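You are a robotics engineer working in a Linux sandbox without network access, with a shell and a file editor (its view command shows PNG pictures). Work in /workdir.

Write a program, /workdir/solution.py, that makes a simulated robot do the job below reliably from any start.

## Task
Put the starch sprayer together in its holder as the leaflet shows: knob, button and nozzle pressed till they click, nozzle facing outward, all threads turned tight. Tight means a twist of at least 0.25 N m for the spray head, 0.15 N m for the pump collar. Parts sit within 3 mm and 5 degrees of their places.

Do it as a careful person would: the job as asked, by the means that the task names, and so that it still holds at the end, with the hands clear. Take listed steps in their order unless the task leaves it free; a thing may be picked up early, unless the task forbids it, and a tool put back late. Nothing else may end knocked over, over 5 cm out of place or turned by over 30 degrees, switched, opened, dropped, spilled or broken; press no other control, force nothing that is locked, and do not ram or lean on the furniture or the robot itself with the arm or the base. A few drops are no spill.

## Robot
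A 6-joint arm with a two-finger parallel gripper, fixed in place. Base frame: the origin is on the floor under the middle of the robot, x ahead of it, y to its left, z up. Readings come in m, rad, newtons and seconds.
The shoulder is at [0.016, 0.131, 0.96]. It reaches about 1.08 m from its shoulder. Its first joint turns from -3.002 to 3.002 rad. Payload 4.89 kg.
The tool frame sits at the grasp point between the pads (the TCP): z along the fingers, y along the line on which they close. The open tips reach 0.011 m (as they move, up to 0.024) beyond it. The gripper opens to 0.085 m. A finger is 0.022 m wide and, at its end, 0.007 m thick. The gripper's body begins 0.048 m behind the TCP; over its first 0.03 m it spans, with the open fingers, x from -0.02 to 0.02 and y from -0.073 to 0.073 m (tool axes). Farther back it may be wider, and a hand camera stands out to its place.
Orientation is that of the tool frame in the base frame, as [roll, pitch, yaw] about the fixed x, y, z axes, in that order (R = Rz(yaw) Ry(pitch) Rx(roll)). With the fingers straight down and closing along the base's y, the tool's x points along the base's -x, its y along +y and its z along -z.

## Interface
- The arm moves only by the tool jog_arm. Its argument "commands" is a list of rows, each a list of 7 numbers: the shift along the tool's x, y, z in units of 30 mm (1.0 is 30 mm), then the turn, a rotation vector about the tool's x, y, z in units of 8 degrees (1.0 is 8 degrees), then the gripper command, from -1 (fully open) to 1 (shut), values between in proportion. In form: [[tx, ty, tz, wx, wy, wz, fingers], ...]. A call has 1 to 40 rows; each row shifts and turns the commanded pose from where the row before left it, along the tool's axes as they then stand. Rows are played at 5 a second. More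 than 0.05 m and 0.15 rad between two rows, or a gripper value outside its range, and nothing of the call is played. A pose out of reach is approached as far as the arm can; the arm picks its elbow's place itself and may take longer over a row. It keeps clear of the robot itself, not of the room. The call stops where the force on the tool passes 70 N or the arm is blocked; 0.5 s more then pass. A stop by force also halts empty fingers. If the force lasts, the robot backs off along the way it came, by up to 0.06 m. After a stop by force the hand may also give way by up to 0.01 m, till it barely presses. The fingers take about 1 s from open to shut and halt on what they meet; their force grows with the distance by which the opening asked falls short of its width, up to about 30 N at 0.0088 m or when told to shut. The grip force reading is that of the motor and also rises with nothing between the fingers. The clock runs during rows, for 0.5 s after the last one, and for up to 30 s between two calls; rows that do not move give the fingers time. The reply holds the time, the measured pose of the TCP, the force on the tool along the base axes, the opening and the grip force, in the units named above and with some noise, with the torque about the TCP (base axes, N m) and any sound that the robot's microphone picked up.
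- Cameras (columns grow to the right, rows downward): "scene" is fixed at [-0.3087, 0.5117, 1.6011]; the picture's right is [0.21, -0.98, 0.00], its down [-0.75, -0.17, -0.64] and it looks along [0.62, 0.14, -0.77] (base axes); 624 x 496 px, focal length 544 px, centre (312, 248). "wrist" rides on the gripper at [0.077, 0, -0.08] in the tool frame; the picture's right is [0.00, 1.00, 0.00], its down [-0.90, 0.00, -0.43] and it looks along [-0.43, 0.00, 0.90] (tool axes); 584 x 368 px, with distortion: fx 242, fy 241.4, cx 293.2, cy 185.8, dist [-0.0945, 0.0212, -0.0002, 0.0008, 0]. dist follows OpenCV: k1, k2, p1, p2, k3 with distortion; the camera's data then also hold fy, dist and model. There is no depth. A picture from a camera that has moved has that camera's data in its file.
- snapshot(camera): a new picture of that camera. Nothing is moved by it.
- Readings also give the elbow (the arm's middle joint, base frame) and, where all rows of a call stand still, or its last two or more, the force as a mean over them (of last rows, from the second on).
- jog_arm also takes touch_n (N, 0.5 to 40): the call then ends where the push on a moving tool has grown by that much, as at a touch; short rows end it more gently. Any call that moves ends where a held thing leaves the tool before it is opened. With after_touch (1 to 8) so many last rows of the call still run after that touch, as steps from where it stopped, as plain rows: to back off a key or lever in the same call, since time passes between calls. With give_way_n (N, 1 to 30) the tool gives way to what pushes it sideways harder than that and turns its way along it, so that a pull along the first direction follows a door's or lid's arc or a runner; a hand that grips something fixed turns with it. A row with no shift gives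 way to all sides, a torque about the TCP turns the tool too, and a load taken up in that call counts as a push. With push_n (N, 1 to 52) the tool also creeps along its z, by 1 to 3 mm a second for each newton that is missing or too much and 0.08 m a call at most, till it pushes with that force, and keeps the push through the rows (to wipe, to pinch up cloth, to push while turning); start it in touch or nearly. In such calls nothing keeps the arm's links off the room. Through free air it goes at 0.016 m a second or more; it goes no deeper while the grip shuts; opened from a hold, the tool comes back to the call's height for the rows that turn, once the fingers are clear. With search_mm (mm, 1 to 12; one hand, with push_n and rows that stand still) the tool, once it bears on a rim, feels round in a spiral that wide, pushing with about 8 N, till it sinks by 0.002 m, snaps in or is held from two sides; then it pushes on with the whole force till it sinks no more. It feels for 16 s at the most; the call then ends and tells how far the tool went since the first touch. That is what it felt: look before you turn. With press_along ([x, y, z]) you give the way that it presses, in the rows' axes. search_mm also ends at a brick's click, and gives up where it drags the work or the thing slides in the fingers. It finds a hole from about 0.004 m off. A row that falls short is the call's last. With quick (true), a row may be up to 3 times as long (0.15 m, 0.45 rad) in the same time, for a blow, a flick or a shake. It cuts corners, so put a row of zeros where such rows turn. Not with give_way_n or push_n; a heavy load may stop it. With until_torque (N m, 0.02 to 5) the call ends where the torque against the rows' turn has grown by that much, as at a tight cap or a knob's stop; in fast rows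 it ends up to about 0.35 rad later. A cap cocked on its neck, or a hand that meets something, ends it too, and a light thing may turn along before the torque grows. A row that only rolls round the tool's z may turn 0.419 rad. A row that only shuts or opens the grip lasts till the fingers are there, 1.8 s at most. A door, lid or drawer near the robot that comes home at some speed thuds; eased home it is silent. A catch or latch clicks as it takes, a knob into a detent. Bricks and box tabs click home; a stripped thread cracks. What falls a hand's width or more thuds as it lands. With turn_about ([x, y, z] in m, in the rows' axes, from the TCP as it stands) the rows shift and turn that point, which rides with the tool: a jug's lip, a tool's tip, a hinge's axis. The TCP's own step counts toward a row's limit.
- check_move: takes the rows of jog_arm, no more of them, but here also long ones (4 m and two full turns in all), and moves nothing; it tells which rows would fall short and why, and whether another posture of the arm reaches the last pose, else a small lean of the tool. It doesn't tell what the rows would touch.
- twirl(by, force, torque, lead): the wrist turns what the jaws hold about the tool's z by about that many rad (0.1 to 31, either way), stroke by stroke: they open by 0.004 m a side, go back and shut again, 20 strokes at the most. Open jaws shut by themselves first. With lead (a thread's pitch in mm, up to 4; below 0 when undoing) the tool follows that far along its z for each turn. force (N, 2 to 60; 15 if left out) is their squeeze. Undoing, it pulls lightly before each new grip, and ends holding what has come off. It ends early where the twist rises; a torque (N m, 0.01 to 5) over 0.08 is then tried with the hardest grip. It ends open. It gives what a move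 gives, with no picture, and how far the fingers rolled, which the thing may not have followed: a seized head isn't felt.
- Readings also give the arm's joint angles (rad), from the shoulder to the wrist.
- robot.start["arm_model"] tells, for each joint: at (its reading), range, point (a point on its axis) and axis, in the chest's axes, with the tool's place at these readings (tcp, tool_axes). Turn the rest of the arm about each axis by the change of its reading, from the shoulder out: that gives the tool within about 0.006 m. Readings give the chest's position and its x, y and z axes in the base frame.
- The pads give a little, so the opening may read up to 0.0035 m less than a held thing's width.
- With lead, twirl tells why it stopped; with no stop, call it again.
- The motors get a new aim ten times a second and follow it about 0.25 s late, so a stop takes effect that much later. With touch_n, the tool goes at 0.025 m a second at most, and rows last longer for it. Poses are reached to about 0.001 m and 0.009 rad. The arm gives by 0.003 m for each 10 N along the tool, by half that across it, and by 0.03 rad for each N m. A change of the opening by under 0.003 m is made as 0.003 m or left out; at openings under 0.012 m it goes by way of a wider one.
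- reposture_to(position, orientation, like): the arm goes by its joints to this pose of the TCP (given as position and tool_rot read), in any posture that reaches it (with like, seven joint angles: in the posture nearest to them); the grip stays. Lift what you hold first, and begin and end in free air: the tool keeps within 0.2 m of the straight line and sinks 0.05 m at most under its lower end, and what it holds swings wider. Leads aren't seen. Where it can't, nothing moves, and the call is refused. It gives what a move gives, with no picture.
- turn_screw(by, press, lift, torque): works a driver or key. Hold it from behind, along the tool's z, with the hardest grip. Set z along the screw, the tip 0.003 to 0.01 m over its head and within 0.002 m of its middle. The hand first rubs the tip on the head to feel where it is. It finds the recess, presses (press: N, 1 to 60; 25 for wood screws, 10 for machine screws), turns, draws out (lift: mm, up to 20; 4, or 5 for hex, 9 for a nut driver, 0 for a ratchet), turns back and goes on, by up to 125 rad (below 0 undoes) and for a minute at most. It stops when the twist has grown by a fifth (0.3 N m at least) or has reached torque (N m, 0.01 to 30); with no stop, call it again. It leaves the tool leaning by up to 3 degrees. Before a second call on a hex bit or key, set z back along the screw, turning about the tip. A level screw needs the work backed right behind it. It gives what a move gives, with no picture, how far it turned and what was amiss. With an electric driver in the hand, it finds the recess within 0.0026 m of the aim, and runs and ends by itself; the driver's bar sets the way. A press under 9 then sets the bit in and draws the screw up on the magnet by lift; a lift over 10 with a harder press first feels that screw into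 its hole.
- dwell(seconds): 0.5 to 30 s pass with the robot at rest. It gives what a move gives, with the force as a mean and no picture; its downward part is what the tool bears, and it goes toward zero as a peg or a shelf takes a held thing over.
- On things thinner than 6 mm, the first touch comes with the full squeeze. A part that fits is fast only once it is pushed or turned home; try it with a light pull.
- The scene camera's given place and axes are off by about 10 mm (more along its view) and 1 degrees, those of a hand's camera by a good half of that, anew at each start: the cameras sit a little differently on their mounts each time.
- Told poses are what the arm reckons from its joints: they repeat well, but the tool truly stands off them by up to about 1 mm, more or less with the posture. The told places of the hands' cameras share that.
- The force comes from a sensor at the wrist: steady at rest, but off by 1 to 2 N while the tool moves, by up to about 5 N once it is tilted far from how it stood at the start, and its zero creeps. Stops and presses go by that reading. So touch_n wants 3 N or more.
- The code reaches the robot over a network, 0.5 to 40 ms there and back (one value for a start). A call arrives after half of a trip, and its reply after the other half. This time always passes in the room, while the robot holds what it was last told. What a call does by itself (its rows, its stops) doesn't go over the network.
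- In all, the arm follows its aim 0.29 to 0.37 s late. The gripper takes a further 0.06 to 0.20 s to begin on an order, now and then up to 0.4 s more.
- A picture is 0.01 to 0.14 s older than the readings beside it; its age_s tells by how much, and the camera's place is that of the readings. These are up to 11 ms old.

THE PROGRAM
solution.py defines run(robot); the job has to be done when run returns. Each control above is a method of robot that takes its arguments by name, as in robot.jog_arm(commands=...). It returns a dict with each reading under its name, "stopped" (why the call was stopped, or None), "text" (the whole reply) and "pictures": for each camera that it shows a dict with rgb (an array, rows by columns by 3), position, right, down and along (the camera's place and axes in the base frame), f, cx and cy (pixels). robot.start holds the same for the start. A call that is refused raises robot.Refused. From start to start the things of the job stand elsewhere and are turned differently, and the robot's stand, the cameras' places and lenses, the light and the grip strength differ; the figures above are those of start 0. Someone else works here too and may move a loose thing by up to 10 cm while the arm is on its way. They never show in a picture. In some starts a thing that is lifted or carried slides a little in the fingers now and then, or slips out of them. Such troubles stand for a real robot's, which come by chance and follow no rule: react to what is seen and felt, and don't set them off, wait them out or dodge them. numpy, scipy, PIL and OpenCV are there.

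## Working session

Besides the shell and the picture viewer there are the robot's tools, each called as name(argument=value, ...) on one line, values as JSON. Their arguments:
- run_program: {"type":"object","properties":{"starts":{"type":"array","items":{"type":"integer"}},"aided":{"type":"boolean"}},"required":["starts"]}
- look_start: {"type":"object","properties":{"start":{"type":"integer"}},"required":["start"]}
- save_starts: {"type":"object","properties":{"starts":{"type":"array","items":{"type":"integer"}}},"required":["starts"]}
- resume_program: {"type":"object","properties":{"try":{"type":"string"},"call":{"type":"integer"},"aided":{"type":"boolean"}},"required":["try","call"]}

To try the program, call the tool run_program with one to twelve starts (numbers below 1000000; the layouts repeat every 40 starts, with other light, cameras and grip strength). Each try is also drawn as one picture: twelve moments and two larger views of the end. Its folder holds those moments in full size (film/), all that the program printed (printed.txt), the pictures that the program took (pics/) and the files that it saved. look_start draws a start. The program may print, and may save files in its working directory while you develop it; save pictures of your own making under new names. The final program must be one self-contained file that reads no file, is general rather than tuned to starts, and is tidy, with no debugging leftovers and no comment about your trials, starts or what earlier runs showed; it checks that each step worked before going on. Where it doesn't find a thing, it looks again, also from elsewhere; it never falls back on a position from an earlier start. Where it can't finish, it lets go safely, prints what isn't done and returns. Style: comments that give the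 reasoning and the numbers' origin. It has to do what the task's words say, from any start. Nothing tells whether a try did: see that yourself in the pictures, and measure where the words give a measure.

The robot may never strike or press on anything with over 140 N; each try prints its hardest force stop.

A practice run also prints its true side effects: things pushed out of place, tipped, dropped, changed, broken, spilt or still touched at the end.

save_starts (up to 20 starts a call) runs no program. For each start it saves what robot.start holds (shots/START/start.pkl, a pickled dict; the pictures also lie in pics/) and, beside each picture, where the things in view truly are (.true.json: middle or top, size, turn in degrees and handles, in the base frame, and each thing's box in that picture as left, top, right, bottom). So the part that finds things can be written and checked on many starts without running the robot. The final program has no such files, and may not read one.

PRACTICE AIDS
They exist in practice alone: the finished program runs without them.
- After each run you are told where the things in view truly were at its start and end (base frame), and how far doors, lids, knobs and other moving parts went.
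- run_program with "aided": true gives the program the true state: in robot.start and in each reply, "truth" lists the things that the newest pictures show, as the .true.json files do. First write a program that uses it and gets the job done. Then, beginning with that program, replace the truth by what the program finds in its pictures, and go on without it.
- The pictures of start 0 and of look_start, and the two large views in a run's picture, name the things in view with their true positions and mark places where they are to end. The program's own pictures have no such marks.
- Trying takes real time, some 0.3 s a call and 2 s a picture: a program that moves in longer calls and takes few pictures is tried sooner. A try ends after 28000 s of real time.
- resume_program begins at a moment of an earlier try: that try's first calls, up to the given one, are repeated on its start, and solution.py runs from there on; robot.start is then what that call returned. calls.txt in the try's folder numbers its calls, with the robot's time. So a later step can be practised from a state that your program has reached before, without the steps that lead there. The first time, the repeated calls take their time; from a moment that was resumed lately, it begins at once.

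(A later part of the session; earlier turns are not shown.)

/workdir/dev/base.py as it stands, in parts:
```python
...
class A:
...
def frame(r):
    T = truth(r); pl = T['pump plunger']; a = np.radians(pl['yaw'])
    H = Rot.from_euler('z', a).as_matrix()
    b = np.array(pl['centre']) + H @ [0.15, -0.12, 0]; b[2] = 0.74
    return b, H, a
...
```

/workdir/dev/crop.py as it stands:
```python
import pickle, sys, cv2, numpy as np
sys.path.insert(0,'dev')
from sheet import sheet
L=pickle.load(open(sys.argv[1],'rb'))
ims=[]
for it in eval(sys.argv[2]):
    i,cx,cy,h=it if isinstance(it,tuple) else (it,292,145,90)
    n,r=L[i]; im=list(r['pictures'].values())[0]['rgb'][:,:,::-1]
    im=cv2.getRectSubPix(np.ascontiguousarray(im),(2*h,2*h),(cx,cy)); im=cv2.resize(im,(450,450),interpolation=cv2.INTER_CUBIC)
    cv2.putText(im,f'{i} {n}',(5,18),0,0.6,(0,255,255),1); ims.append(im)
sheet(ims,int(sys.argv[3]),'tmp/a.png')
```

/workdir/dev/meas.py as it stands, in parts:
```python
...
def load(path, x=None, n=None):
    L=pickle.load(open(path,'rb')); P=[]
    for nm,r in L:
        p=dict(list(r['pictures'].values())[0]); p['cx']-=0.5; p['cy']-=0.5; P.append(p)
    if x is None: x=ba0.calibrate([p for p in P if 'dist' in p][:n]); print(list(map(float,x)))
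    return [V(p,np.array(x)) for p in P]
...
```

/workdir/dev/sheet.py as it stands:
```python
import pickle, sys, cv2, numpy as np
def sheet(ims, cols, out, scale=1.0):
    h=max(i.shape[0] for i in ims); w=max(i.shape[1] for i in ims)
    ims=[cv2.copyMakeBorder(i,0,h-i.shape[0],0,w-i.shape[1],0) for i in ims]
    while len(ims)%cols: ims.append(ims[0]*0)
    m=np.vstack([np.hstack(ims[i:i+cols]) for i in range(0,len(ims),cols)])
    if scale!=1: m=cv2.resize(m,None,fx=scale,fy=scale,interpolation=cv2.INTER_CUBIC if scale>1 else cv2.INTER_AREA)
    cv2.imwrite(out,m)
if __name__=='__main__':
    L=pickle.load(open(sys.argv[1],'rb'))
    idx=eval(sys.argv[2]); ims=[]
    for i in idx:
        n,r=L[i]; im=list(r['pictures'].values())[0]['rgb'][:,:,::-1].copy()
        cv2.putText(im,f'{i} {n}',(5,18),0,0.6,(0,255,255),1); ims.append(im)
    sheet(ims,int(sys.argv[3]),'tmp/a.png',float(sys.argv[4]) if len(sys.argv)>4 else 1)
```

View /workdir/tmp/a.png

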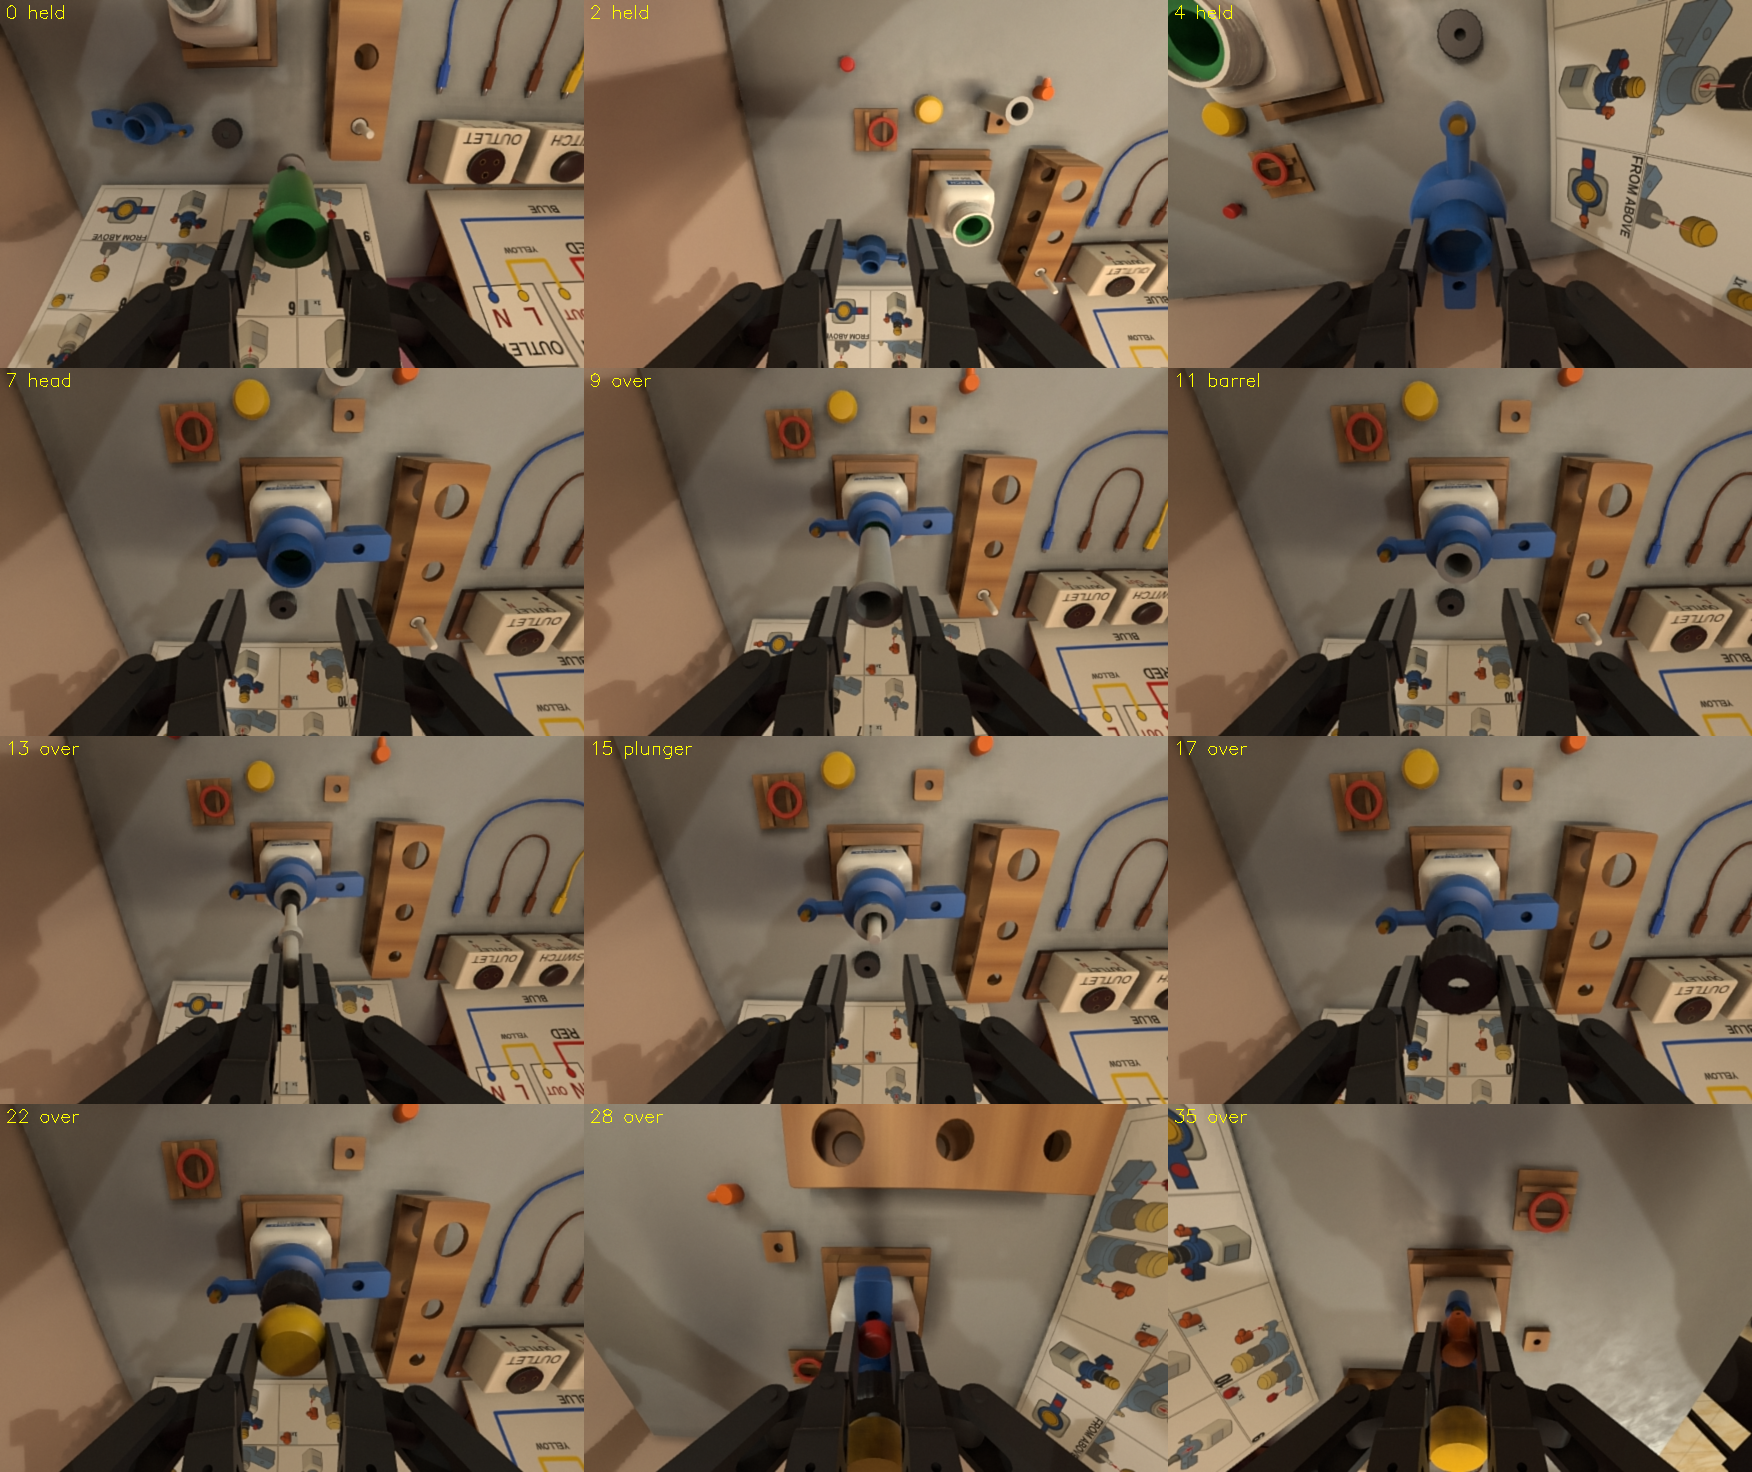

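```bash
cd /workdir; cat > tmp/l3.py <<'E'
import pickle, numpy as np, json
P={}
for s in range(40):
    d=pickle.load(open(f'shots/{s}/start.pkl','rb'))
    t=json.load(open(f'shots/{s}/pics/000_scene.true.json'))
    T={x['name']:x for x in t['things']}
    pl=T['pump plunger']; a=np.radians(pl['yaw']); R=np.array([[np.cos(a),-np.sin(a)],[np.sin(a),np.cos(a)]])
    b=np.array(pl['centre'][:2])+R@[0.15,-0.12]
    for x in t['things']:
        if 'plug' in x['name']: P.setdefault(x['name'],[]).append(((np.array(x['centre'][:2])-b)@R*1000).round().tolist())
    if s<3: print(t.keys(), {k:v for k,v in t.items() if k!='things'})
    if s==0:
        for x in t['things']: print(x)
    print(s, ((np.array(d['position'][:2])-b)@R*1000).round(), round(d['position'][2]*1000-740), 'base', (-b@R*1000).round(), end=' | ')
print()
for k,v in P.items(): print(k, sorted(set(map(tuple,v))))
print({k:(v if k not in('pictures','arm_model','text') else '') for k,v in d.items()}); print({k:v for k,v in d['pictures']['wrist'].items() if k!='rgb'}); print({k:v for k,v in d['pictures']['scene'].items() if k!='rgb'})
E
python tmp/l3.py; python dev/crop.py runs/005_start6/log.pkl "[(i,292,150,75) for i in [10,11,12,13,14,15,18,19,20,21,22,23,24,25,26,27,28,29,30,32]]" 5; python -c "
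import cv2; im=cv2.imread('tmp/a.png'); cv2.imwrite('tmp/a.png',cv2.resize(im,None,fx=0.7,fy=0.7,interpolation=cv2.INTER_AREA))"
```

```text
dict_keys(['time_s', 'things']) {'time_s': 0.0}
{'name': 'dip tube', 'centre': [0.217, 0.594, 0.791], 'size': [0.04, 0.04, 0.103], 'yaw': -116.0, 'tilt': 0, 'foot_top_z': [0.74, 0.842], 'box': [315, 287, 339, 335]}
{'name': 'sealing ring', 'centre': [0.305, 0.675, 0.756], 'size': [0.04, 0.04, 0.006], 'yaw': 0.0, 'tilt': 0, 'foot_top_z': [0.753, 0.759], 'box': [284, 270, 304, 287]}
{'name': 'pump barrel', 'centre': [0.14, 0.903, 0.785], 'size': [0.03, 0.03, 0.091], 'yaw': 106.0, 'tilt': 0, 'foot_top_z': [0.74, 0.831], 'box': [130, 295, 156, 335]}
{'name': 'pump plunger', 'centre': [0.045, 0.88, 0.8], 'size': [0.016, 0.016, 0.108], 'yaw': 0.0, 'tilt': 0, 'foot_top_z': [0.746, 0.854], 'box': [120, 345, 135, 365]}
{'name': 'spray head', 'centre': [0.256, 0.886, 0.765], 'size': [0.137, 0.056, 0.05], 'yaw': -10.0, 'tilt': 0, 'foot_top_z': [0.74, 0.79], 'box': [157, 247, 202, 311]}
{'name': 'pump collar', 'centre': [0.39, 0.767, 0.749], 'size': [0.04, 0.04, 0.019], 'yaw': 13.0, 'tilt': 0, 'foot_top_z': [0.74, 0.759], 'box': [251, 230, 270, 250]}
{'name': 'pump knob', 'centre': [0.41, 0.641, 0.75], 'size': [0.036, 0.036, 0.021], 'yaw': -19.0, 'tilt': 0, 'foot_top_z': [0.74, 0.761], 'box': [314, 235, 331, 252]}
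{'name': 'thumb button', 'centre': [0.112, 0.564, 0.749], 'size': [0.018, 0.018, 0.019], 'yaw': -69.0, 'tilt': 0, 'foot_top_z': [0.74, 0.759], 'box': [325, 375, 336, 387]}
{'name': 'spray nozzle', 'centre': [0.325, 0.787, 0.75], 'size': [0.028, 0.019, 0.021], 'yaw': 32.0, 'tilt': 0, 'foot_top_z': [0.74, 0.761], 'box': [237, 254, 247, 271]}
0 [ 250. -489.] 324 base [-195. -760.] | dict_keys(['time_s', 'things']) {'time_s': 0.0}
1 [  41. -246.] 379 base [-295. -710.] | dict_keys(['time_s', 'things']) {'time_s': 0.0}
2 [ 178. -423.] 368 base [-245. -710.] | 3 [ 166. -194.] 346 base [-145. -660.] | 4 [ 228. -505.] 336 base [-395. -660.] | 5 [-387. -150.] 288 base [-145. -709.] | 6 [   8. -208.] 374 base [-245. -660.] | 7 [  47. -295.] 360 base [-295. -660.] | 8 [ 225. -273.] 286 base [-195. -710.] | 9 [-473. -154.] 305 base [-245. -710.] | 10 [ 202. -372.] 352 base [-295. -710.] | 11 [-171. -268.] 308 base [-245. -760.] | 12 [-493. -258.] 315 base [-245. -760.] | 13 [ -15. -199.] 342 base [-245. -710.] | 14 [-263. -282.] 375 base [-145. -709.] | 15 [ 125. -256.] 370 base [-145. -660.] | 16 [-423. -266.] 352 base [-245. -760.] | 17 [ 209. -322.] 302 base [-195. -710.] | 18 [  62. -274.] 336 base [-344. -660.] | 19 [-353. -230.] 321 base [-295. -710.] | 20 [-386. -107.] 360 base [-295. -660.] | 21 [ -33. -270.] 313 base [-145. -760.] | 22 [ 212. -398.] 388 base [-144. -710.] | 23 [ 146. -470.] 356 base [-294. -710.] | 24 [  80. -310.] 343 base [-195. -660.] | 25 [-281. -141.] 346 base [-245. -660.] | 26 [ 156. -508.] 387 base [-245. -760.] | 27 [ 121. -362.] 322 base [-195. -710.] | 28 [ -43. -242.] 376 base [-195. -660.] | 29 [-229. -104.] 385 base [-295. -660.] | 30 [ 171. -220.] 292 base [-195. -710.] | 31 [  67. -264.] 341 base [-195. -760.] | 32 [ 128. -320.] 353 base [-295.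 -660.] | 33 [-220. -311.] 352 base [-345. -760.] | 34 [ 219. -350.] 349 base [-245. -710.] | 35 [-131. -128.] 330 base [-245. -661.] | 36 [ 183. -406.] 338 base [-245. -610.] | 37 [-159.  -58.] 334 base [-245. -610.] | 38 [-178. -138.] 332 base [-345. -710.] | 39 [ -91. -190.] 361 base [-295. -710.] | 
brown plug [(-410.0, 66.0), (-409.0, 66.0), (-342.0, 66.0), (-341.0, 65.0), (-341.0, 66.0)]
yellow plug [(-535.0, 66.0), (-534.0, 66.0), (-466.0, 66.0), (-465.0, 66.0)]
blue plug [(-275.0, 66.0), (-274.0, 66.0)]
{'stopped': None, 'text': '', 'time_s': 0.0, 'position': [0.2042, 0.5205, 1.1008], 'tool_rot': [3.142, 0.0, -3.141], 'wrist_force': [0.0, 0.0, 0.0], 'wrist_torque': [0.0, 0.0, 0.0], 'opening': 0.0851, 'grip_force': 0.0, 'joint angles': [1.049, 0.079, 0.0, 1.597, 1.676, 1.571, 1.051], 'elbow': [0.0709, 0.0329, 1.3839], 'chest position': [-0.0, -0.0001, 0.96], 'chest axes': [[1.0, 0.0, 0.0], [0.0, 1.0, 0.0], [0.0, 0.0, 1.0]], 'pictures': '', 'arm_model': ''}
{'position': array([0.1272, 0.5207, 1.1807]), 'right': array([0.0015, 1.    , 0.0018]), 'down': array([ 0.9026, -0.0021,  0.4305]), 'along': array([ 4.305e-01,  9.000e-04, -9.026e-01]), 'f': 242.0, 'cx': 293.2, 'cy': 185.8, 'fy': 241.4, 'dist': array([-0.0945,  0.0212, -0.0002,  0.0008,  0.    ]), 'model': 'radial', 'age_s': 0.133}
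{'position': array([-0.4104,  0.038 ,  1.7159]), 'right': array([ 0.6591, -0.7521,  0.    ]), 'down': array([-0.492 , -0.4312, -0.7563]), 'along': array([ 0.5688,  0.4984, -0.6542]), 'f': 681.4, 'cx': 312.0, 'cy': 248.0, 'age_s': 0.123}
```

View /workdir/tmp/a.png

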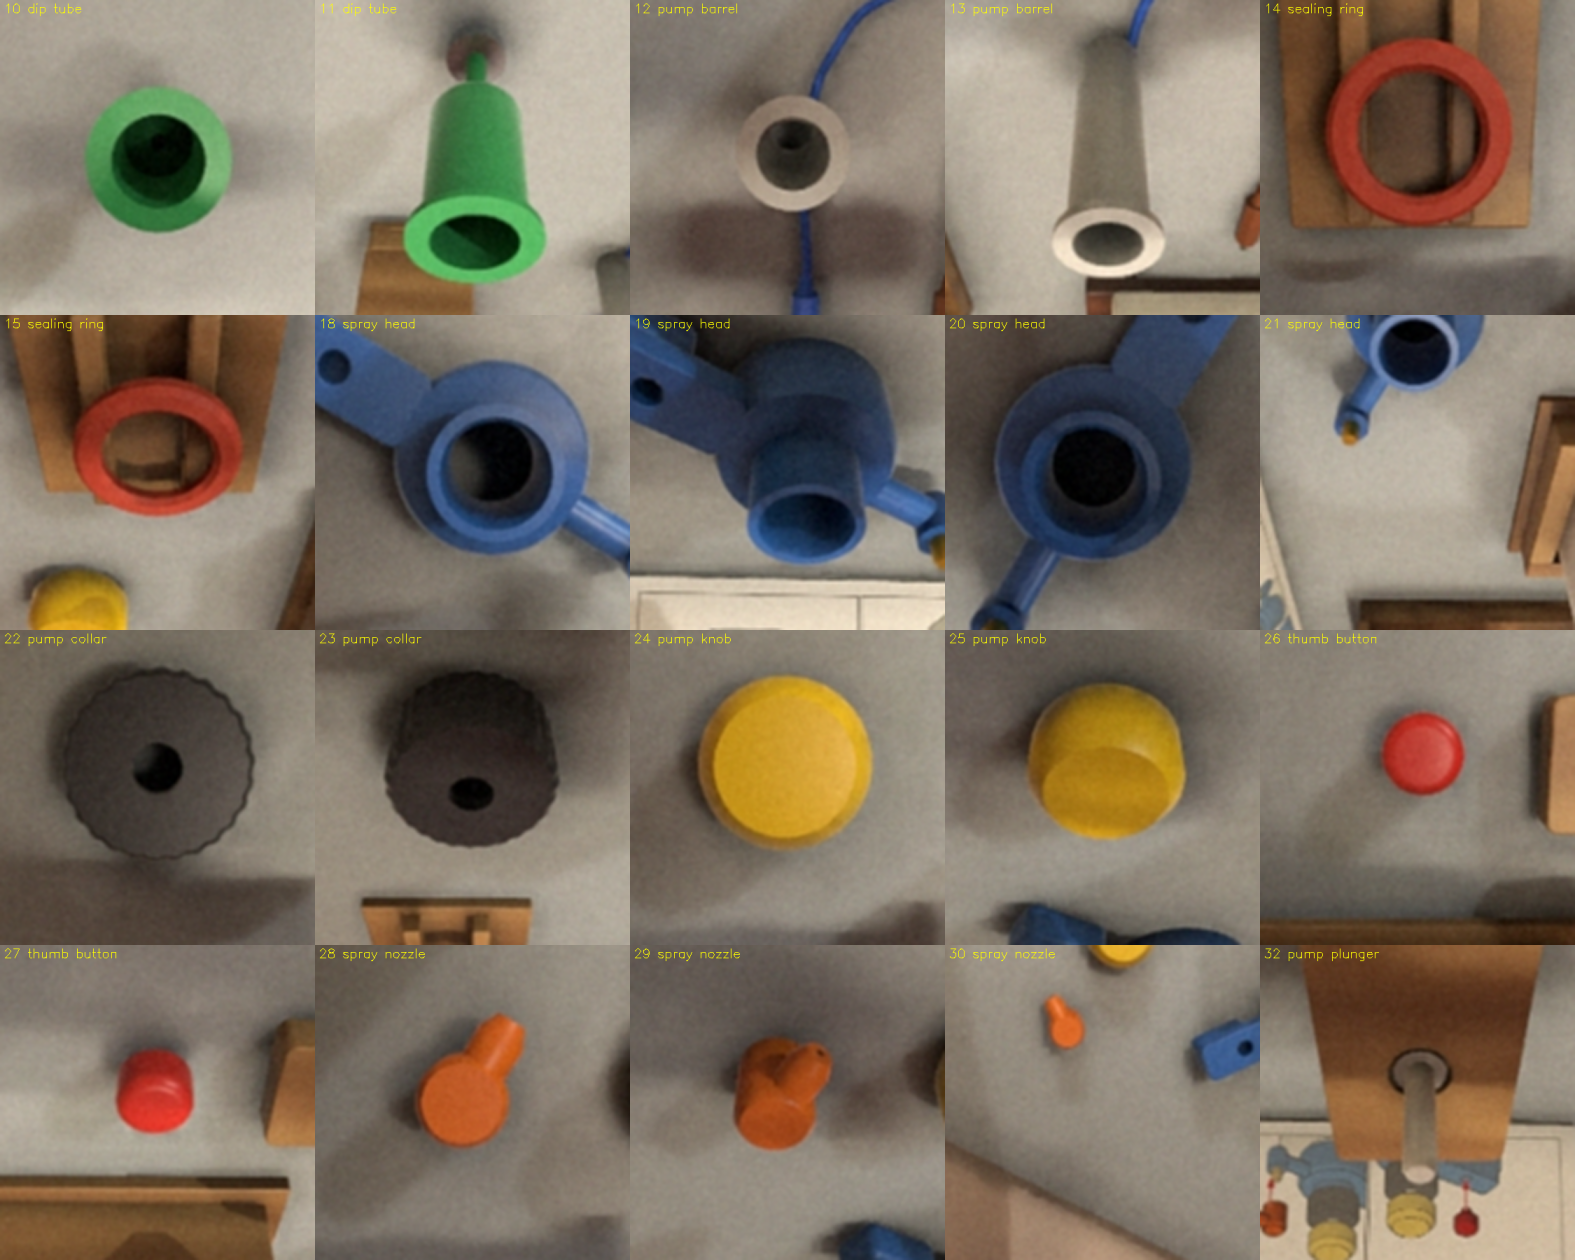

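```bash
mkdir -p /workdir/src; cd /workdir; cat > src/10_geometry.py <<'E'
import cv2
import numpy as np
from scipy.optimize import least_squares
from scipy.spatial.transform import Rotation

DEG = np.pi / 180
UP = np.array([0.0, 0.0, 1.0])


class Trouble(Exception):
    """A step did not work; the text says what was seen or felt."""


# ---------------------------------------------------------------- poses

def pose(at=(0, 0, 0), turn=(0, 0, 0)):
    """4 x 4 pose from a place and a rotation vector; stacks of either give a stack of poses."""
    at, turn = np.broadcast_arrays(np.asarray(at, float), np.asarray(turn, float))
    T = np.zeros(at.shape[:-1] + (4, 4))
    T[..., :3, :3] = Rotation.from_rotvec(turn.reshape(-1, 3).copy()).as_matrix().reshape(at.shape + (3,))
    T[..., :3, 3], T[..., 3, 3] = at, 1
    return T


def about(axis, angle):
    """Turn (or stack of turns) about the x, y or z axis."""
    return pose(turn=np.multiply.outer(angle, np.eye(3)["xyz".index(axis)]))


def along(axis, length):
    """Shift (or stack of shifts) along the x, y or z axis."""
    return pose(np.multiply.outer(length, np.eye(3)["xyz".index(axis)]))


def inverse(T):
    out = np.zeros_like(T)
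    out[..., :3, :3] = T[..., :3, :3].swapaxes(-1, -2)
    out[..., :3, 3] = -np.einsum("...ji,...j->...i", T[..., :3, :3], T[..., :3, 3])
    out[..., 3, 3] = 1
    return out


def carry(T, points):
    """Points (n x 3) moved by a pose, or by each pose of a stack."""
    return points @ T[..., :3, :3].swapaxes(-1, -2) + T[..., None, :3, 3]


def dot(a, b):
    return np.einsum("...i,...i->...", a, b)


def length(v):
    return np.sqrt(dot(v, v))


def unit(v):
    return v / (length(v)[..., None] + 1e-12)


def wrap(angle):
    return (angle + np.pi) % (2 * np.pi) - np.pi


def heading(T):
    return np.arctan2(T[..., 1, 0], T[..., 0, 0])


def lean(T):
    """Angle between a pose's z axis and straight up."""
    return np.arccos(np.clip(T[..., 2, 2], -1, 1))


def grid(*axes):
    """Every combination of the given values, one flat array for each."""
    return [a.ravel() for a in np.meshgrid(*axes, indexing="ij")]


DOWN = about("x", np.pi)  # fingers straight down, hand camera on the +x side


# ---------------------------------------------------------------- solids

class Solid:
    """What boxes and turned bodies share: a pose within their shape and bounds in their own axes."""

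    def span(self, points, eye, inset):
        """Where the sight lines from points to the eye enter and leave the bounds, as fractions of the way."""
        way = eye - points + 1e-9
        a, b = (self.low + inset - points) / way, (self.high - inset - points) / way
        return np.minimum(a, b).max(-1).clip(min=0), np.maximum(a, b).min(-1).clip(max=1)


class Box(Solid):
    def __init__(self, low, high, at=np.eye(4)):
        self.low, self.high, self.at = np.array(low, float), np.array(high, float), at

    def distance(self, points):
        out = np.abs(points - (self.low + self.high) / 2) - (self.high - self.low) / 2
        return length(out.clip(min=0)) + out.max(-1).clip(max=0)

    def hides(self, points, eye):
        enter, leave = self.span(points, eye, 0.4)
        return enter < leave

    def edges(self, eye, step):
        """Points on the twelve edges and the edges' directions. The corners, often rounded, are left out."""
        points, ways = [], []
        for axis, size in enumerate(self.high - self.low):
            count = int(size / step)
            values = [[lo, hi] for lo, hi in zip(self.low, self.high)]
            values[axis] = self.low[axis] + (np.arange(count) + 1) * size / (count + 1)
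            points.append(np.column_stack(grid(*values)))
            ways.append(np.tile(np.eye(3)[axis], (4 * count, 1)))
        return [np.broadcast_to(a, eye.shape[:-1] + a.shape) for a in (np.vstack(points), np.vstack(ways))]


class Lathe(Solid):
    """A body turned about z. Its profile lists (radius, height), going up the outside and down the inside."""
    CELL, RIM = 0.2, 20  # the distance table's cell and how far it reaches beyond the body

    def __init__(self, profile, at=np.eye(4), smooth=()):
        self.profile, self.at = np.array(profile, float), at
        self.circles = [p for k, p in enumerate(self.profile) if p[0] > 0 and k not in smooth]
        self.walls = [(a, b) for a, b in zip(self.profile, self.profile[1:]) if b[1] > a[1] and a[0] + b[0] > 0]
        radius, (bottom, top) = self.profile[:, 0].max(), np.sort(self.profile[:, 1])[[0, -1]]
        self.low, self.high = np.array([-radius, -radius, bottom]), np.array([radius, radius, top])
        self.corner = np.array([0, bottom - self.RIM])
        self.size = np.array([radius + self.RIM, top - bottom + 2 * self.RIM])
        body = np.zeros(np.int32(self.size[::-1] / self.CELL) + 2, np.uint8)
        cv2.fillPoly(body, [np.int32(np.round((self.profile - self.corner) / self.CELL))], 1)
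        outside, inside = (cv2.distanceTransform(a, cv2.DIST_L2, 5) for a in (1 - body, body))
        self.table = (outside - (inside - 1).clip(min=0)) * self.CELL

    def distance(self, points):
        spot = np.stack([np.hypot(points[..., 0], points[..., 1]), points[..., 2]], -1) - self.corner
        near = spot.clip(0, self.size)
        cell = np.int32(near / self.CELL + 0.5)
        return self.table[cell[..., 1], cell[..., 0]] + length(spot - near)

    def hides(self, points, eye):
        enter, leave = self.span(points, eye, 0)
        hit = enter < leave
        steps = np.linspace(enter[hit], leave[hit], 48, axis=1)[..., None]
        hit[hit] = self.distance(points[hit, None] + steps * (eye - points[hit, None])).min(1) < -0.3
        return hit

    def edges(self, eye, step):
        """Points and directions on its circles and on the lines where the eye grazes its walls."""
        points, ways = [], []
        for radius, height in self.circles:
            a = np.linspace(0, 2 * np.pi, max(6, int(2 * np.pi * radius / step)), endpoint=False)
            points.append(np.column_stack([radius * np.cos(a), radius * np.sin(a), a * 0 + height]))
            ways.append(np.column_stack([-np.sin(a), np.cos(a), a * 0]))
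        bearing, away = np.arctan2(eye[..., 1:2], eye[..., :1]), np.hypot(eye[..., :1], eye[..., 1:2]) + 1e-6
        for (r0, z0), (r1, z1) in self.walls:
            count = int(np.hypot(r1 - r0, z1 - z0) / step + 0.7)
            share = np.repeat((np.arange(count) + 0.5) / max(count, 1), 2)
            radius, height, slope = r0 + share * (r1 - r0), z0 + share * (z1 - z0), (r1 - r0) / (z1 - z0)
            a = bearing + np.tile([1, -1], count) * np.arccos(
                np.clip((radius + slope * (eye[..., 2:] - height)) / away, -1, 1))
            points.append(np.stack([radius * np.cos(a), radius * np.sin(a), a * 0 + height], -1))
            ways.append(unit(np.stack([slope * np.cos(a), slope * np.sin(a), a * 0 + 1], -1)))
        return [np.concatenate([np.broadcast_to(a, eye.shape[:-1] + a.shape[-2:]) for a in arrays], -2)
                for arrays in (points, ways)]


class Bore(Lathe):
    """A hole in a board: it shows a circle but takes nothing away."""

    def __init__(self, x, y, z, diameter):
        super().__init__([(0, 0), (diameter / 2, 0)], pose((x, y, z)))


class Shape:
    """Solids that move as one."""

    def __init__(self, *solids):
        self.solids = solids
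        corners = np.vstack([carry(s.at, np.column_stack(grid(*zip(s.low, s.high)))) for s in solids])
        self.low, self.high = corners.min(0), corners.max(0)
        self.middle = (self.low + self.high) / 2

    def distance(self, points):
        """Signed distance of points in the shape's own axes."""
        return np.min([s.distance(carry(inverse(s.at), points)) for s in self.solids], 0)

    def hides(self, T, points, eye):
        """Which of the points the shape, standing at T, hides from the eye."""
        hidden = np.zeros(len(points), bool)
        for solid in self.solids:
            back = inverse(T @ solid.at)
            hidden |= solid.hides(carry(back, points), carry(back, eye[None])[0])
        return hidden

    def edges(self, T, eye, step):
        """Edge points and directions of the shape at T (or at each pose of a stack), hidden ones included."""
        points, ways = [], []
        for solid in self.solids:
            at = T @ solid.at
            p, w = solid.edges(carry(inverse(at), eye[None])[..., 0, :], step)
            points.append(carry(at, p))
            ways.append(w @ at[..., :3, :3].swapaxes(-1, -2))
        return np.concatenate(points, -2), np.concatenate(ways, -2)


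def clearance(points, radii, things, beyond=30.0):
    """Least gap between each set of balls (... x n x 3) and the (shape, pose) things, capped at `beyond`."""
    flat = points.reshape(-1, 3)
    radii = np.broadcast_to(radii, points.shape[:-1]).ravel()
    gap = np.full(len(flat), beyond)
    for shape, T in things:
        own = carry(inverse(T), flat)
        near = (np.abs(own - shape.middle) - (shape.high - shape.low) / 2).max(1) - radii < gap
        if near.any():
            gap[near] = np.minimum(gap[near], shape.distance(own[near]) - radii[near])
    return gap.reshape(points.shape[:-1]).min(-1)
E
cat > src/30_arm.py <<'E'


# ---------------------------------------------------------------- the arm

# Link lengths and joint ranges as robot.start["arm_model"] gives them, without its idle third joint.
SHOULDER = np.array([60.0, 0.0, 960.0])
UPPER, FORE, SIDE, WRIST_SIDE, WRIST, REACH = 425, 392, 134, 127, 100, 242
RANGES = np.array([[-2.967, 2.967], [-1.658, 1.955], [0.035, 2.862], [-1.152, 4.765], [0, np.pi], [-3.054, 3.054]])
WIDEST = 85.0


def solve_joints(T):
    """Joint angles for tool poses in the base frame, in the posture that the arm starts in (elbow up, wrist
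    outward). Also tells which poses are well within reach, and gives balls that cover the arm's links."""
    x, z = T[..., :3, 0], T[..., :3, 2]
    hub = T[..., :3, 3] - REACH * z
    out = hub - SHOULDER
    across = SIDE / np.hypot(out[..., 0], out[..., 1])
    base = np.arctan2(out[..., 1], out[..., 0]) - np.arcsin(across.clip(max=1))
    ahead = np.stack([np.cos(base), np.sin(base), base * 0], -1)
    left = np.cross(UP, ahead)
    neck = unit(np.cross(z, left))
    knuckle = hub - WRIST * neck
    wrist = knuckle - WRIST_SIDE * left
    far, high = dot(wrist - SHOULDER, ahead), wrist[..., 2] - SHOULDER[2]
    bend = np.arccos(np.clip((far ** 2 + high ** 2 - UPPER ** 2 - FORE ** 2) / (2 * UPPER * FORE), -1, 1))
    lift = np.arctan2(far, high) - np.arctan2(FORE * np.sin(bend), UPPER + FORE * np.cos(bend))
    pitch = np.arctan2(-neck[..., 2], dot(neck, ahead))
    joints = np.stack([base, lift, bend, lift + bend - pitch, np.arccos(np.clip(dot(z, left), -1, 1)),
                       np.arctan2(dot(np.cross(x, neck), z), -dot(neck, x))], -1)
    spare = np.array([0.1, 0.1, 0.3, 0.1, 0.35, 0.08])  # more where a straight elbow or wrist would lock the arm
    fine = (across < 0.7) & np.all((joints > RANGES[:, 0] + spare) & (joints < RANGES[:, 1] - spare), -1)
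    elbow = SHOULDER + UPPER * (np.sin(lift)[..., None] * ahead + np.cos(lift)[..., None] * UP)
    balls = [(wrist - 20 * left, 60), (wrist + 50 * left, 50), (knuckle - 20 * neck, 56), (hub, 52),
             (hub - 25 * z, 50), (hub + 50 * z, 46), (elbow, 72), (elbow + SIDE * left, 72)]
    balls += [(elbow + share * (wrist - elbow), 55) for share in (0.2, 0.4, 0.6, 0.8)]
    return joints, fine, np.stack([b for b, _ in balls], -2), np.array([r for _, r in balls], float)


def tool_turn(joints):
    """The tool's orientation in the base frame at these joint angles."""
    base, lift, bend, wrist, swing, roll = np.moveaxis(joints, -1, 0)
    return (about("z", base) @ about("y", lift + bend - wrist) @ about("x", np.pi / 2 - swing)
            @ about("y", np.pi) @ about("z", roll))


def tip_reach(opening):
    """How far the fingertips stand beyond the TCP: they swing on 57.5 mm links as the jaws shut."""
    return -33 + np.sqrt(57.5 ** 2 - (opening / 2 - 5.5) ** 2)


def hand_balls(opening):
    """Balls (centres in the tool frame, radii) that cover the gripper and its camera at this opening."""
    pad, tip = opening / 2, tip_reach(opening)
    finger = [(x, pad + y, tip, 0) for x in (-11, 0, 11) for y in (0, 7)]
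    finger += [(x, pad + 3.7, tip - z, 3.8) for x in (-7.5, 0, 7.5) for z in (3.8, 10, 17, 25, 33)]
    links = [((pad + 10, tip - 33), (pad + 25.5, tip - 51), (-7.5, 7.5), 6.5, 4),
             ((pad + 25.5, tip - 51), (60, -80), (-6.5, 6.5), 8, 4),
             ((pad + 7.5, tip - 44.5), (13, -77.5), (-14, 0, 14), 6, 4)]
    for start, end, sides, radius, count in links:
        finger += [(x, y, z, radius) for x in sides for y, z in np.linspace(start, end, count)]
    body = [(0, y, -76, 22) for y in (-24, 0, 24)] + [(0, y, z, 39) for y in (-7, 7) for z in (-108, -135)]
    camera = [(81, 0, -88, 24), (66, 0, -112, 15), (52, 0, -132, 15)]
    balls = np.vstack([finger, np.multiply(finger, (1, -1, 1, 1)), body, camera])
    return balls[:, :3], balls[:, 3]


class Arm:
    """The robot's controls in millimetres and in the bench frame."""

    def __init__(self, robot):
        self.robot = robot
        self.bench = np.eye(4)  # the bench frame's pose in the base frame, once it is found
        self.fingers = -1.0
        self.clicks = 0
        self.note(robot.start)

    def note(self, reply):
        self.reply = reply
        self.told = pose(1000 * np.array(reply["position"]), Rotation.from_euler("xyz", reply["tool_rot"]).as_rotvec())
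        self.opening = 1000 * reply["opening"]
        self.force = np.array(reply.get("mean force", reply["wrist_force"])) @ self.bench[:3, :3]
        self.stopped = reply["stopped"] or ""
        self.clicks += "snap" in str(reply.get("heard"))

    @property
    def tool(self):
        return inverse(self.bench) @ self.told

    def joints(self, T):
        return solve_joints(self.bench @ T)[0]

    def gap(self, T, opening, things, load=None):
        """Clearance of arm, hand and held points (tool frame) at each tool pose; -99 where it is out of reach."""
        _, fine, links, link_radii = solve_joints(self.bench @ T)
        centres, radii = hand_balls(opening)
        if load is not None:
            centres, radii = np.vstack([centres, load]), np.append(radii, np.zeros(len(load)))
        balls = np.concatenate([carry(T[fine], centres), carry(inverse(self.bench), links[fine])], -2)
        gaps = np.full(fine.shape, -99.0)
        gaps[fine] = clearance(balls, np.append(radii, link_radii), things)
        return gaps

    def between(self, a, b, step, turn):
        """Poses on the straight line from a to b. The tool turns as the joints would, which takes the wrist
        the way round that its range allows."""
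        start, end = self.joints(a), self.joints(b)
        count = int(max(length(b[:3, 3] - a[:3, 3]) / step, np.abs(end - start)[3:].sum() / turn)) + 1
        share = np.arange(1, count + 1)[:, None] / count
        poses = inverse(self.bench) @ tool_turn(start + share * (end - start))
        poses[:, :3, 3] = a[:3, 3] + share * (b[:3, 3] - a[:3, 3])
        return poses

    def play(self, poses, **options):
        """Takes the tool through these poses, one row each. True if nothing stopped it."""
        steps = inverse(np.concatenate([self.tool[None], poses[:-1]])) @ poses
        rows = np.column_stack([steps[:, :3, 3] / 30, Rotation.from_matrix(steps[:, :3, :3]).as_rotvec() / (8 * DEG),
                                np.full(len(steps), self.fingers)])
        for first in range(0, len(rows), 40):
            self.note(self.robot.jog_arm(commands=rows[first:first + 40].tolist(), **options))
            if self.stopped:
                return False
        return True

    def line(self, goal, step=40.0, **options):
        return self.play(self.between(self.tool, goal, step, 0.13), **options)

    def shift(self, by, step=40.0, rest=0, **options):
        """Moves without turning; `rest` rows at the end give a steady force reading."""
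        count = int(np.ceil(length(np.asarray(by, float)) / step - 1e-6))
        share = np.append(np.arange(1, count + 1) / max(count, 1), np.ones(rest))
        return self.play(pose(np.outer(share, by)) @ self.tool, **options)

    def jaws(self, opening):
        self.fingers = float(np.clip(1 - 2 * opening / WIDEST, -1, 1))
        self.note(self.robot.jog_arm(commands=[[0.0] * 6 + [self.fingers]]))

    def twirl(self, **options):
        self.note(self.robot.twirl(**options))
        self.fingers = float(np.clip(1 - 2 * self.opening / WIDEST, -1, 1))
E
cat > tmp/t1.py <<'E'
import pickle, sys, time
exec(open('src/10_geometry.py').read()); exec(open('src/30_arm.py').read())
def fk(q,m):
    P=np.array(m['point']+[m['tcp']]); A=np.array(m['axis']); Rt=np.array(m['tool_axes']).T
    for i in range(7):
        if i==2: continue
        R=Rotation.from_rotvec(A[i]*(q[i]-m['at'][i])).as_matrix()
        P[i+1:]=(P[i+1:]-P[i])@R.T+P[i]; A[i+1:]=A[i+1:]@R.T; Rt=R@Rt
    T=np.eye(4); T[:3,:3]=Rt; T[:3,3]=(P[-1]+[0,0,.96])*1000
    return T
m=pickle.load(open('shots/6/start.pkl','rb'))['arm_model']
for q in ([0.126, 0.942, 0.0, 0.733, 1.41, 1.257, -2.281],[-0.01, 0.595, 0.0, 1.271, 1.944, 2.459, 0.19],[1.11, 0.263, 0.0, 1.068, 0.5, 0.679, 2.67]):
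    T=fk(q,m); j=solve_joints(T); print(j[0].round(3), j[1], abs(tool_turn(j[0])[:3,:3]-T[:3,:3]).max())
E
python tmp/t1.py
```

```text
[ 0.126  0.942  0.733  1.41   1.257 -2.281] True 1.1361112453034394e-06
[-0.01   0.595  1.271  1.944  2.459  0.19 ] True 1.5616889504910247e-06
[1.11  0.263 1.069 0.5   0.679 2.67 ] True 1.3939124395845326e-06
```

```bash
cd /workdir; df -h . | tail -1; ls runs/014_start81 runs/014_start81/pics | head -30; cat runs/014_start81/pics/$(ls runs/014_start81/pics | grep wrist.json | head -1); du -sh runs; python - <<'E'
import pickle,cv2,glob,numpy as np
L=pickle.load(open('runs/014_start81/log.pkl','rb')); p=L[0][1]['pictures']['wrist']
f=sorted(glob.glob('runs/014_start81/pics/*wrist.png'))
print(f[:3],[np.abs(cv2.imread(x)[:,:,::-1].astype(int)-p['rgb']).max() for x in f[:3]], L[0][1]['text'], L[0][1]['taken'])
E
```

```text
/dev/vda        252G  1.8G   80G   3% /
runs/014_start81:
calls.txt
film
film.png
log.pkl
pics
printed.txt
solution.py

runs/014_start81/pics:
000_scene.json
000_scene.png
000_wrist.json
000_wrist.png
010_wrist.json
010_wrist.png
018_scene.json
018_scene.png
028_wrist.json
028_wrist.png
036_scene.json
036_scene.png
046_wrist.json
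046_wrist.png
052_scene.json
052_scene.png
055_scene.json
055_scene.png
058_wrist.json
058_wrist.png
{"position": [0.3711, 0.2205, 1.1835], "right": [-0.0012, 1.0, -0.0004], "down": [0.9021, 0.0012, 0.4314], "along": [0.4314, 0.0002, -0.9021], "f": 242.0, "cx": 293.2, "cy": 185.8, "fy": 241.4, "dist": [-0.0945, 0.0212, -0.0002, 0.0008, 0], "model": "radial", "age_s": 0.045}331M	runs
['runs/014_start81/pics/000_wrist.png', 'runs/014_start81/pics/010_wrist.png', 'runs/014_start81/pics/028_wrist.png'] [np.int64(205), np.int64(0), np.int64(185)] taken 
```

```bash
cd /workdir; cat > src/20_models.py <<'E'


# ---------------------------------------------------------------- what stands on the bench

FIXTURE = Shape(
    Box((-58, -58, 0), (58, 58, 6)), Box((-48, -48, 6), (48, 48, 28)),
    Box((-180, -60, 70), (-120, 160, 76)), Box((-180, -60, 0), (-120, 160, 6)),
    Box((-180, -60, 6), (-120, -54, 70)), Box((-180, 154, 6), (-120, 160, 70)),
    Bore(-150, 120, 76, 18), Bore(-150, 50, 76, 24.5), Bore(-150, -25, 76, 33),
    Box((80, -115, 0), (140, -55, 4)), Box((-76, -116, 0), (-44, -84, 12)))
BOTTLE = Shape(Box((-36, -36, 6), (36, 36, 98)),
               Lathe([(17, 98), (24, 98), (24, 121), (20.7, 121), (20.7, 112), (17, 112)]))
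LEAFLET = Shape(Box((-175, 0, -2), (175, 306, 0), about("x", 60 * DEG)))
ROOM = Shape(Box((-1500, -410, -40), (300, 500, 0)), Box((297, -1500, -700), (400, 600, 1500)),
             Box((-1500, 400, 0), (300, 500, 1500)), Box((-900, 120, 0), (-255, 225, 58)),
             Box((-900, 0, -30), (-215, 400, 0), pose((0, 230, 0), (60 * DEG, 0, 0))))
E
cat > dev/spy.py <<'E'


# ======================= development harness (not part of the final program)
import pickle as _pk, time as _tm
class Spy:
    def __init__(s, robot):
        s._r = robot; s.start = robot.start; s.Refused = robot.Refused; s.last = robot.start; s.n = 0; s.log = []; s.tag = ''; s.calls = []
        s.keep(robot.start, 'start')
    def keep(s, r, tag):
        for cam, p in r.get('pictures', {}).items():
            s.log.append(dict(n=s.n, cam=cam, tag=tag, pic={k: v for k, v in p.items() if k != 'rgb'}, truth=r.get('truth'),
                              position=s.last['position'], tool_rot=s.last['tool_rot'], opening=s.last['opening']))
    def save(s):
        _pk.dump(s.log, open('log.pkl', 'wb')); _pk.dump(s.calls, open('calls.pkl', 'wb'))
    def __getattr__(s, name):
        f = getattr(s._r, name)
        def call(**kw):
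            r = f(**kw); s.n += 1
            if 'position' in r: s.last = r
            s.calls.append((s.n, name, s.tag, {k: (v if k != 'commands' else len(v)) for k, v in kw.items()}, {k: v for k, v in r.items() if k not in ('pictures', 'text')}))
            s.keep(r, s.tag)
            return r
        return call
def true_things(r): return {t['name']: t for t in r.get('truth') or []}
def true_bench(r):
    pl = true_things(r)['pump plunger']; T = pose(np.array(pl['centre']) * 1000, (0, 0, pl['yaw'] * DEG)) @ pose((150, -120, 0)); T[2, 3] = 740
    return T
E
cat > dev/x1.py <<'E'
def standing(x, y, z, head, tilt=0):
    return pose((x, y, z), (0, 0, head * DEG)) @ DOWN @ about("y", -tilt * DEG)
SURVEY = [(0, -170, 250, -90, 0), (-40, 40, 250, -90, 0), (110, 110, 240, -10, 12), (120, -70, 240, -20, -12), (-150, -60, 240, -170, 10), (-110, 110, 250, 160, -10),
          (-50, -30, 165, -150, -25), (0, 30, 175, -90, 25), (10, -40, 170, -60, -25)]
def run(robot):
    robot = Spy(robot); arm = Arm(robot); arm.bench = true_bench(robot.start)
    I = np.eye(4); things = [(FIXTURE, I), (BOTTLE, I), (ROOM, I), (LEAFLET, pose((20, 195, 0)))]
    for v in SURVEY:
        T = standing(*v); g = arm.gap(arm.between(arm.tool, T, 12, 0.07), 85, things); 
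        if g.min() < 5: print('skip', v, g.min(), g[-1]); continue
        arm.line(T); arm.shift((0, 0, 0), rest=1); robot.tag = 'survey'; robot.snapshot(camera='wrist')
        if arm.stopped: print(arm.stopped)
    robot.save()
E
cat > tmp/t2.py <<'E'
import pickle, sys, time, json
for f in ['src/10_geometry.py','src/20_models.py','src/30_arm.py','dev/spy.py','dev/x1.py']: exec(open(f).read())
class Fake:
    def __init__(s,k):
        s.start=pickle.load(open(f'shots/{k}/start.pkl','rb')); s.start['truth']=json.load(open(f'shots/{k}/pics/000_scene.true.json'))['things']
I = np.eye(4); things = [(FIXTURE, I), (BOTTLE, I), (ROOM, I), (LEAFLET, pose((20, 195, 0)))]
print(standing(0,0,0,0,20).round(2))
G=[]
for k in range(40):
    r=Fake(k); arm=Arm(r); arm.bench=true_bench(r.start); a=arm.tool; row=[]
    for v in SURVEY:
        T=standing(*v); g=arm.gap(arm.between(a,T,12,.07),85,things); a=T; row.append((g.min(),g[-1]))
    G.append(row)
G=np.array(G); print(G.min(0).round().T); print((G<10).sum(0).T)
E
python tmp/t2.py
```

```text
[[ 0.94  0.   -0.34  0.  ]
 [-0.   -1.   -0.    0.  ]
 [-0.34  0.   -0.94  0.  ]
 [ 0.    0.    0.    1.  ]]
[[  3.  30. -99. -99.  30.  30.  30.  27.  30.]
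 [ 30.  30. -99.  30.  30.  30.  30.  30.  30.]]
[[ 1  0 29 28  0  0  0  0  0]
 [ 0  0 29  0  0  0  0  0  0]]
```

```bash
cd /workdir; sed -i 's/(110, 110, 240, -10, 12), (120, -70, 240, -20, -12)/(110, 100, 230, 0, -18), (120, -90, 240, -20, -5)/' dev/x1.py; python tmp/t2.py | tail -4; cat > build.sh <<'E'
#!/bin/bash
# build.sh [extra dev files]: solution.py = the sources, then any dev files
cd /workdir; cat src/*.py "$@" > solution.py; python -m py_compile solution.py && wc -l solution.py
E
chmod +x build.sh; ./build.sh dev/spy.py dev/x1.py
```

```text
[[  3.  30. -99.  30.  30.  30.  30.  27.  30.]
 [ 30.  30. -99.  30.  30.  30.  30.  30.  30.]]
[[1 0 4 0 0 0 0 0 0]
 [0 0 4 0 0 0 0 0 0]]
412 solution.py
```

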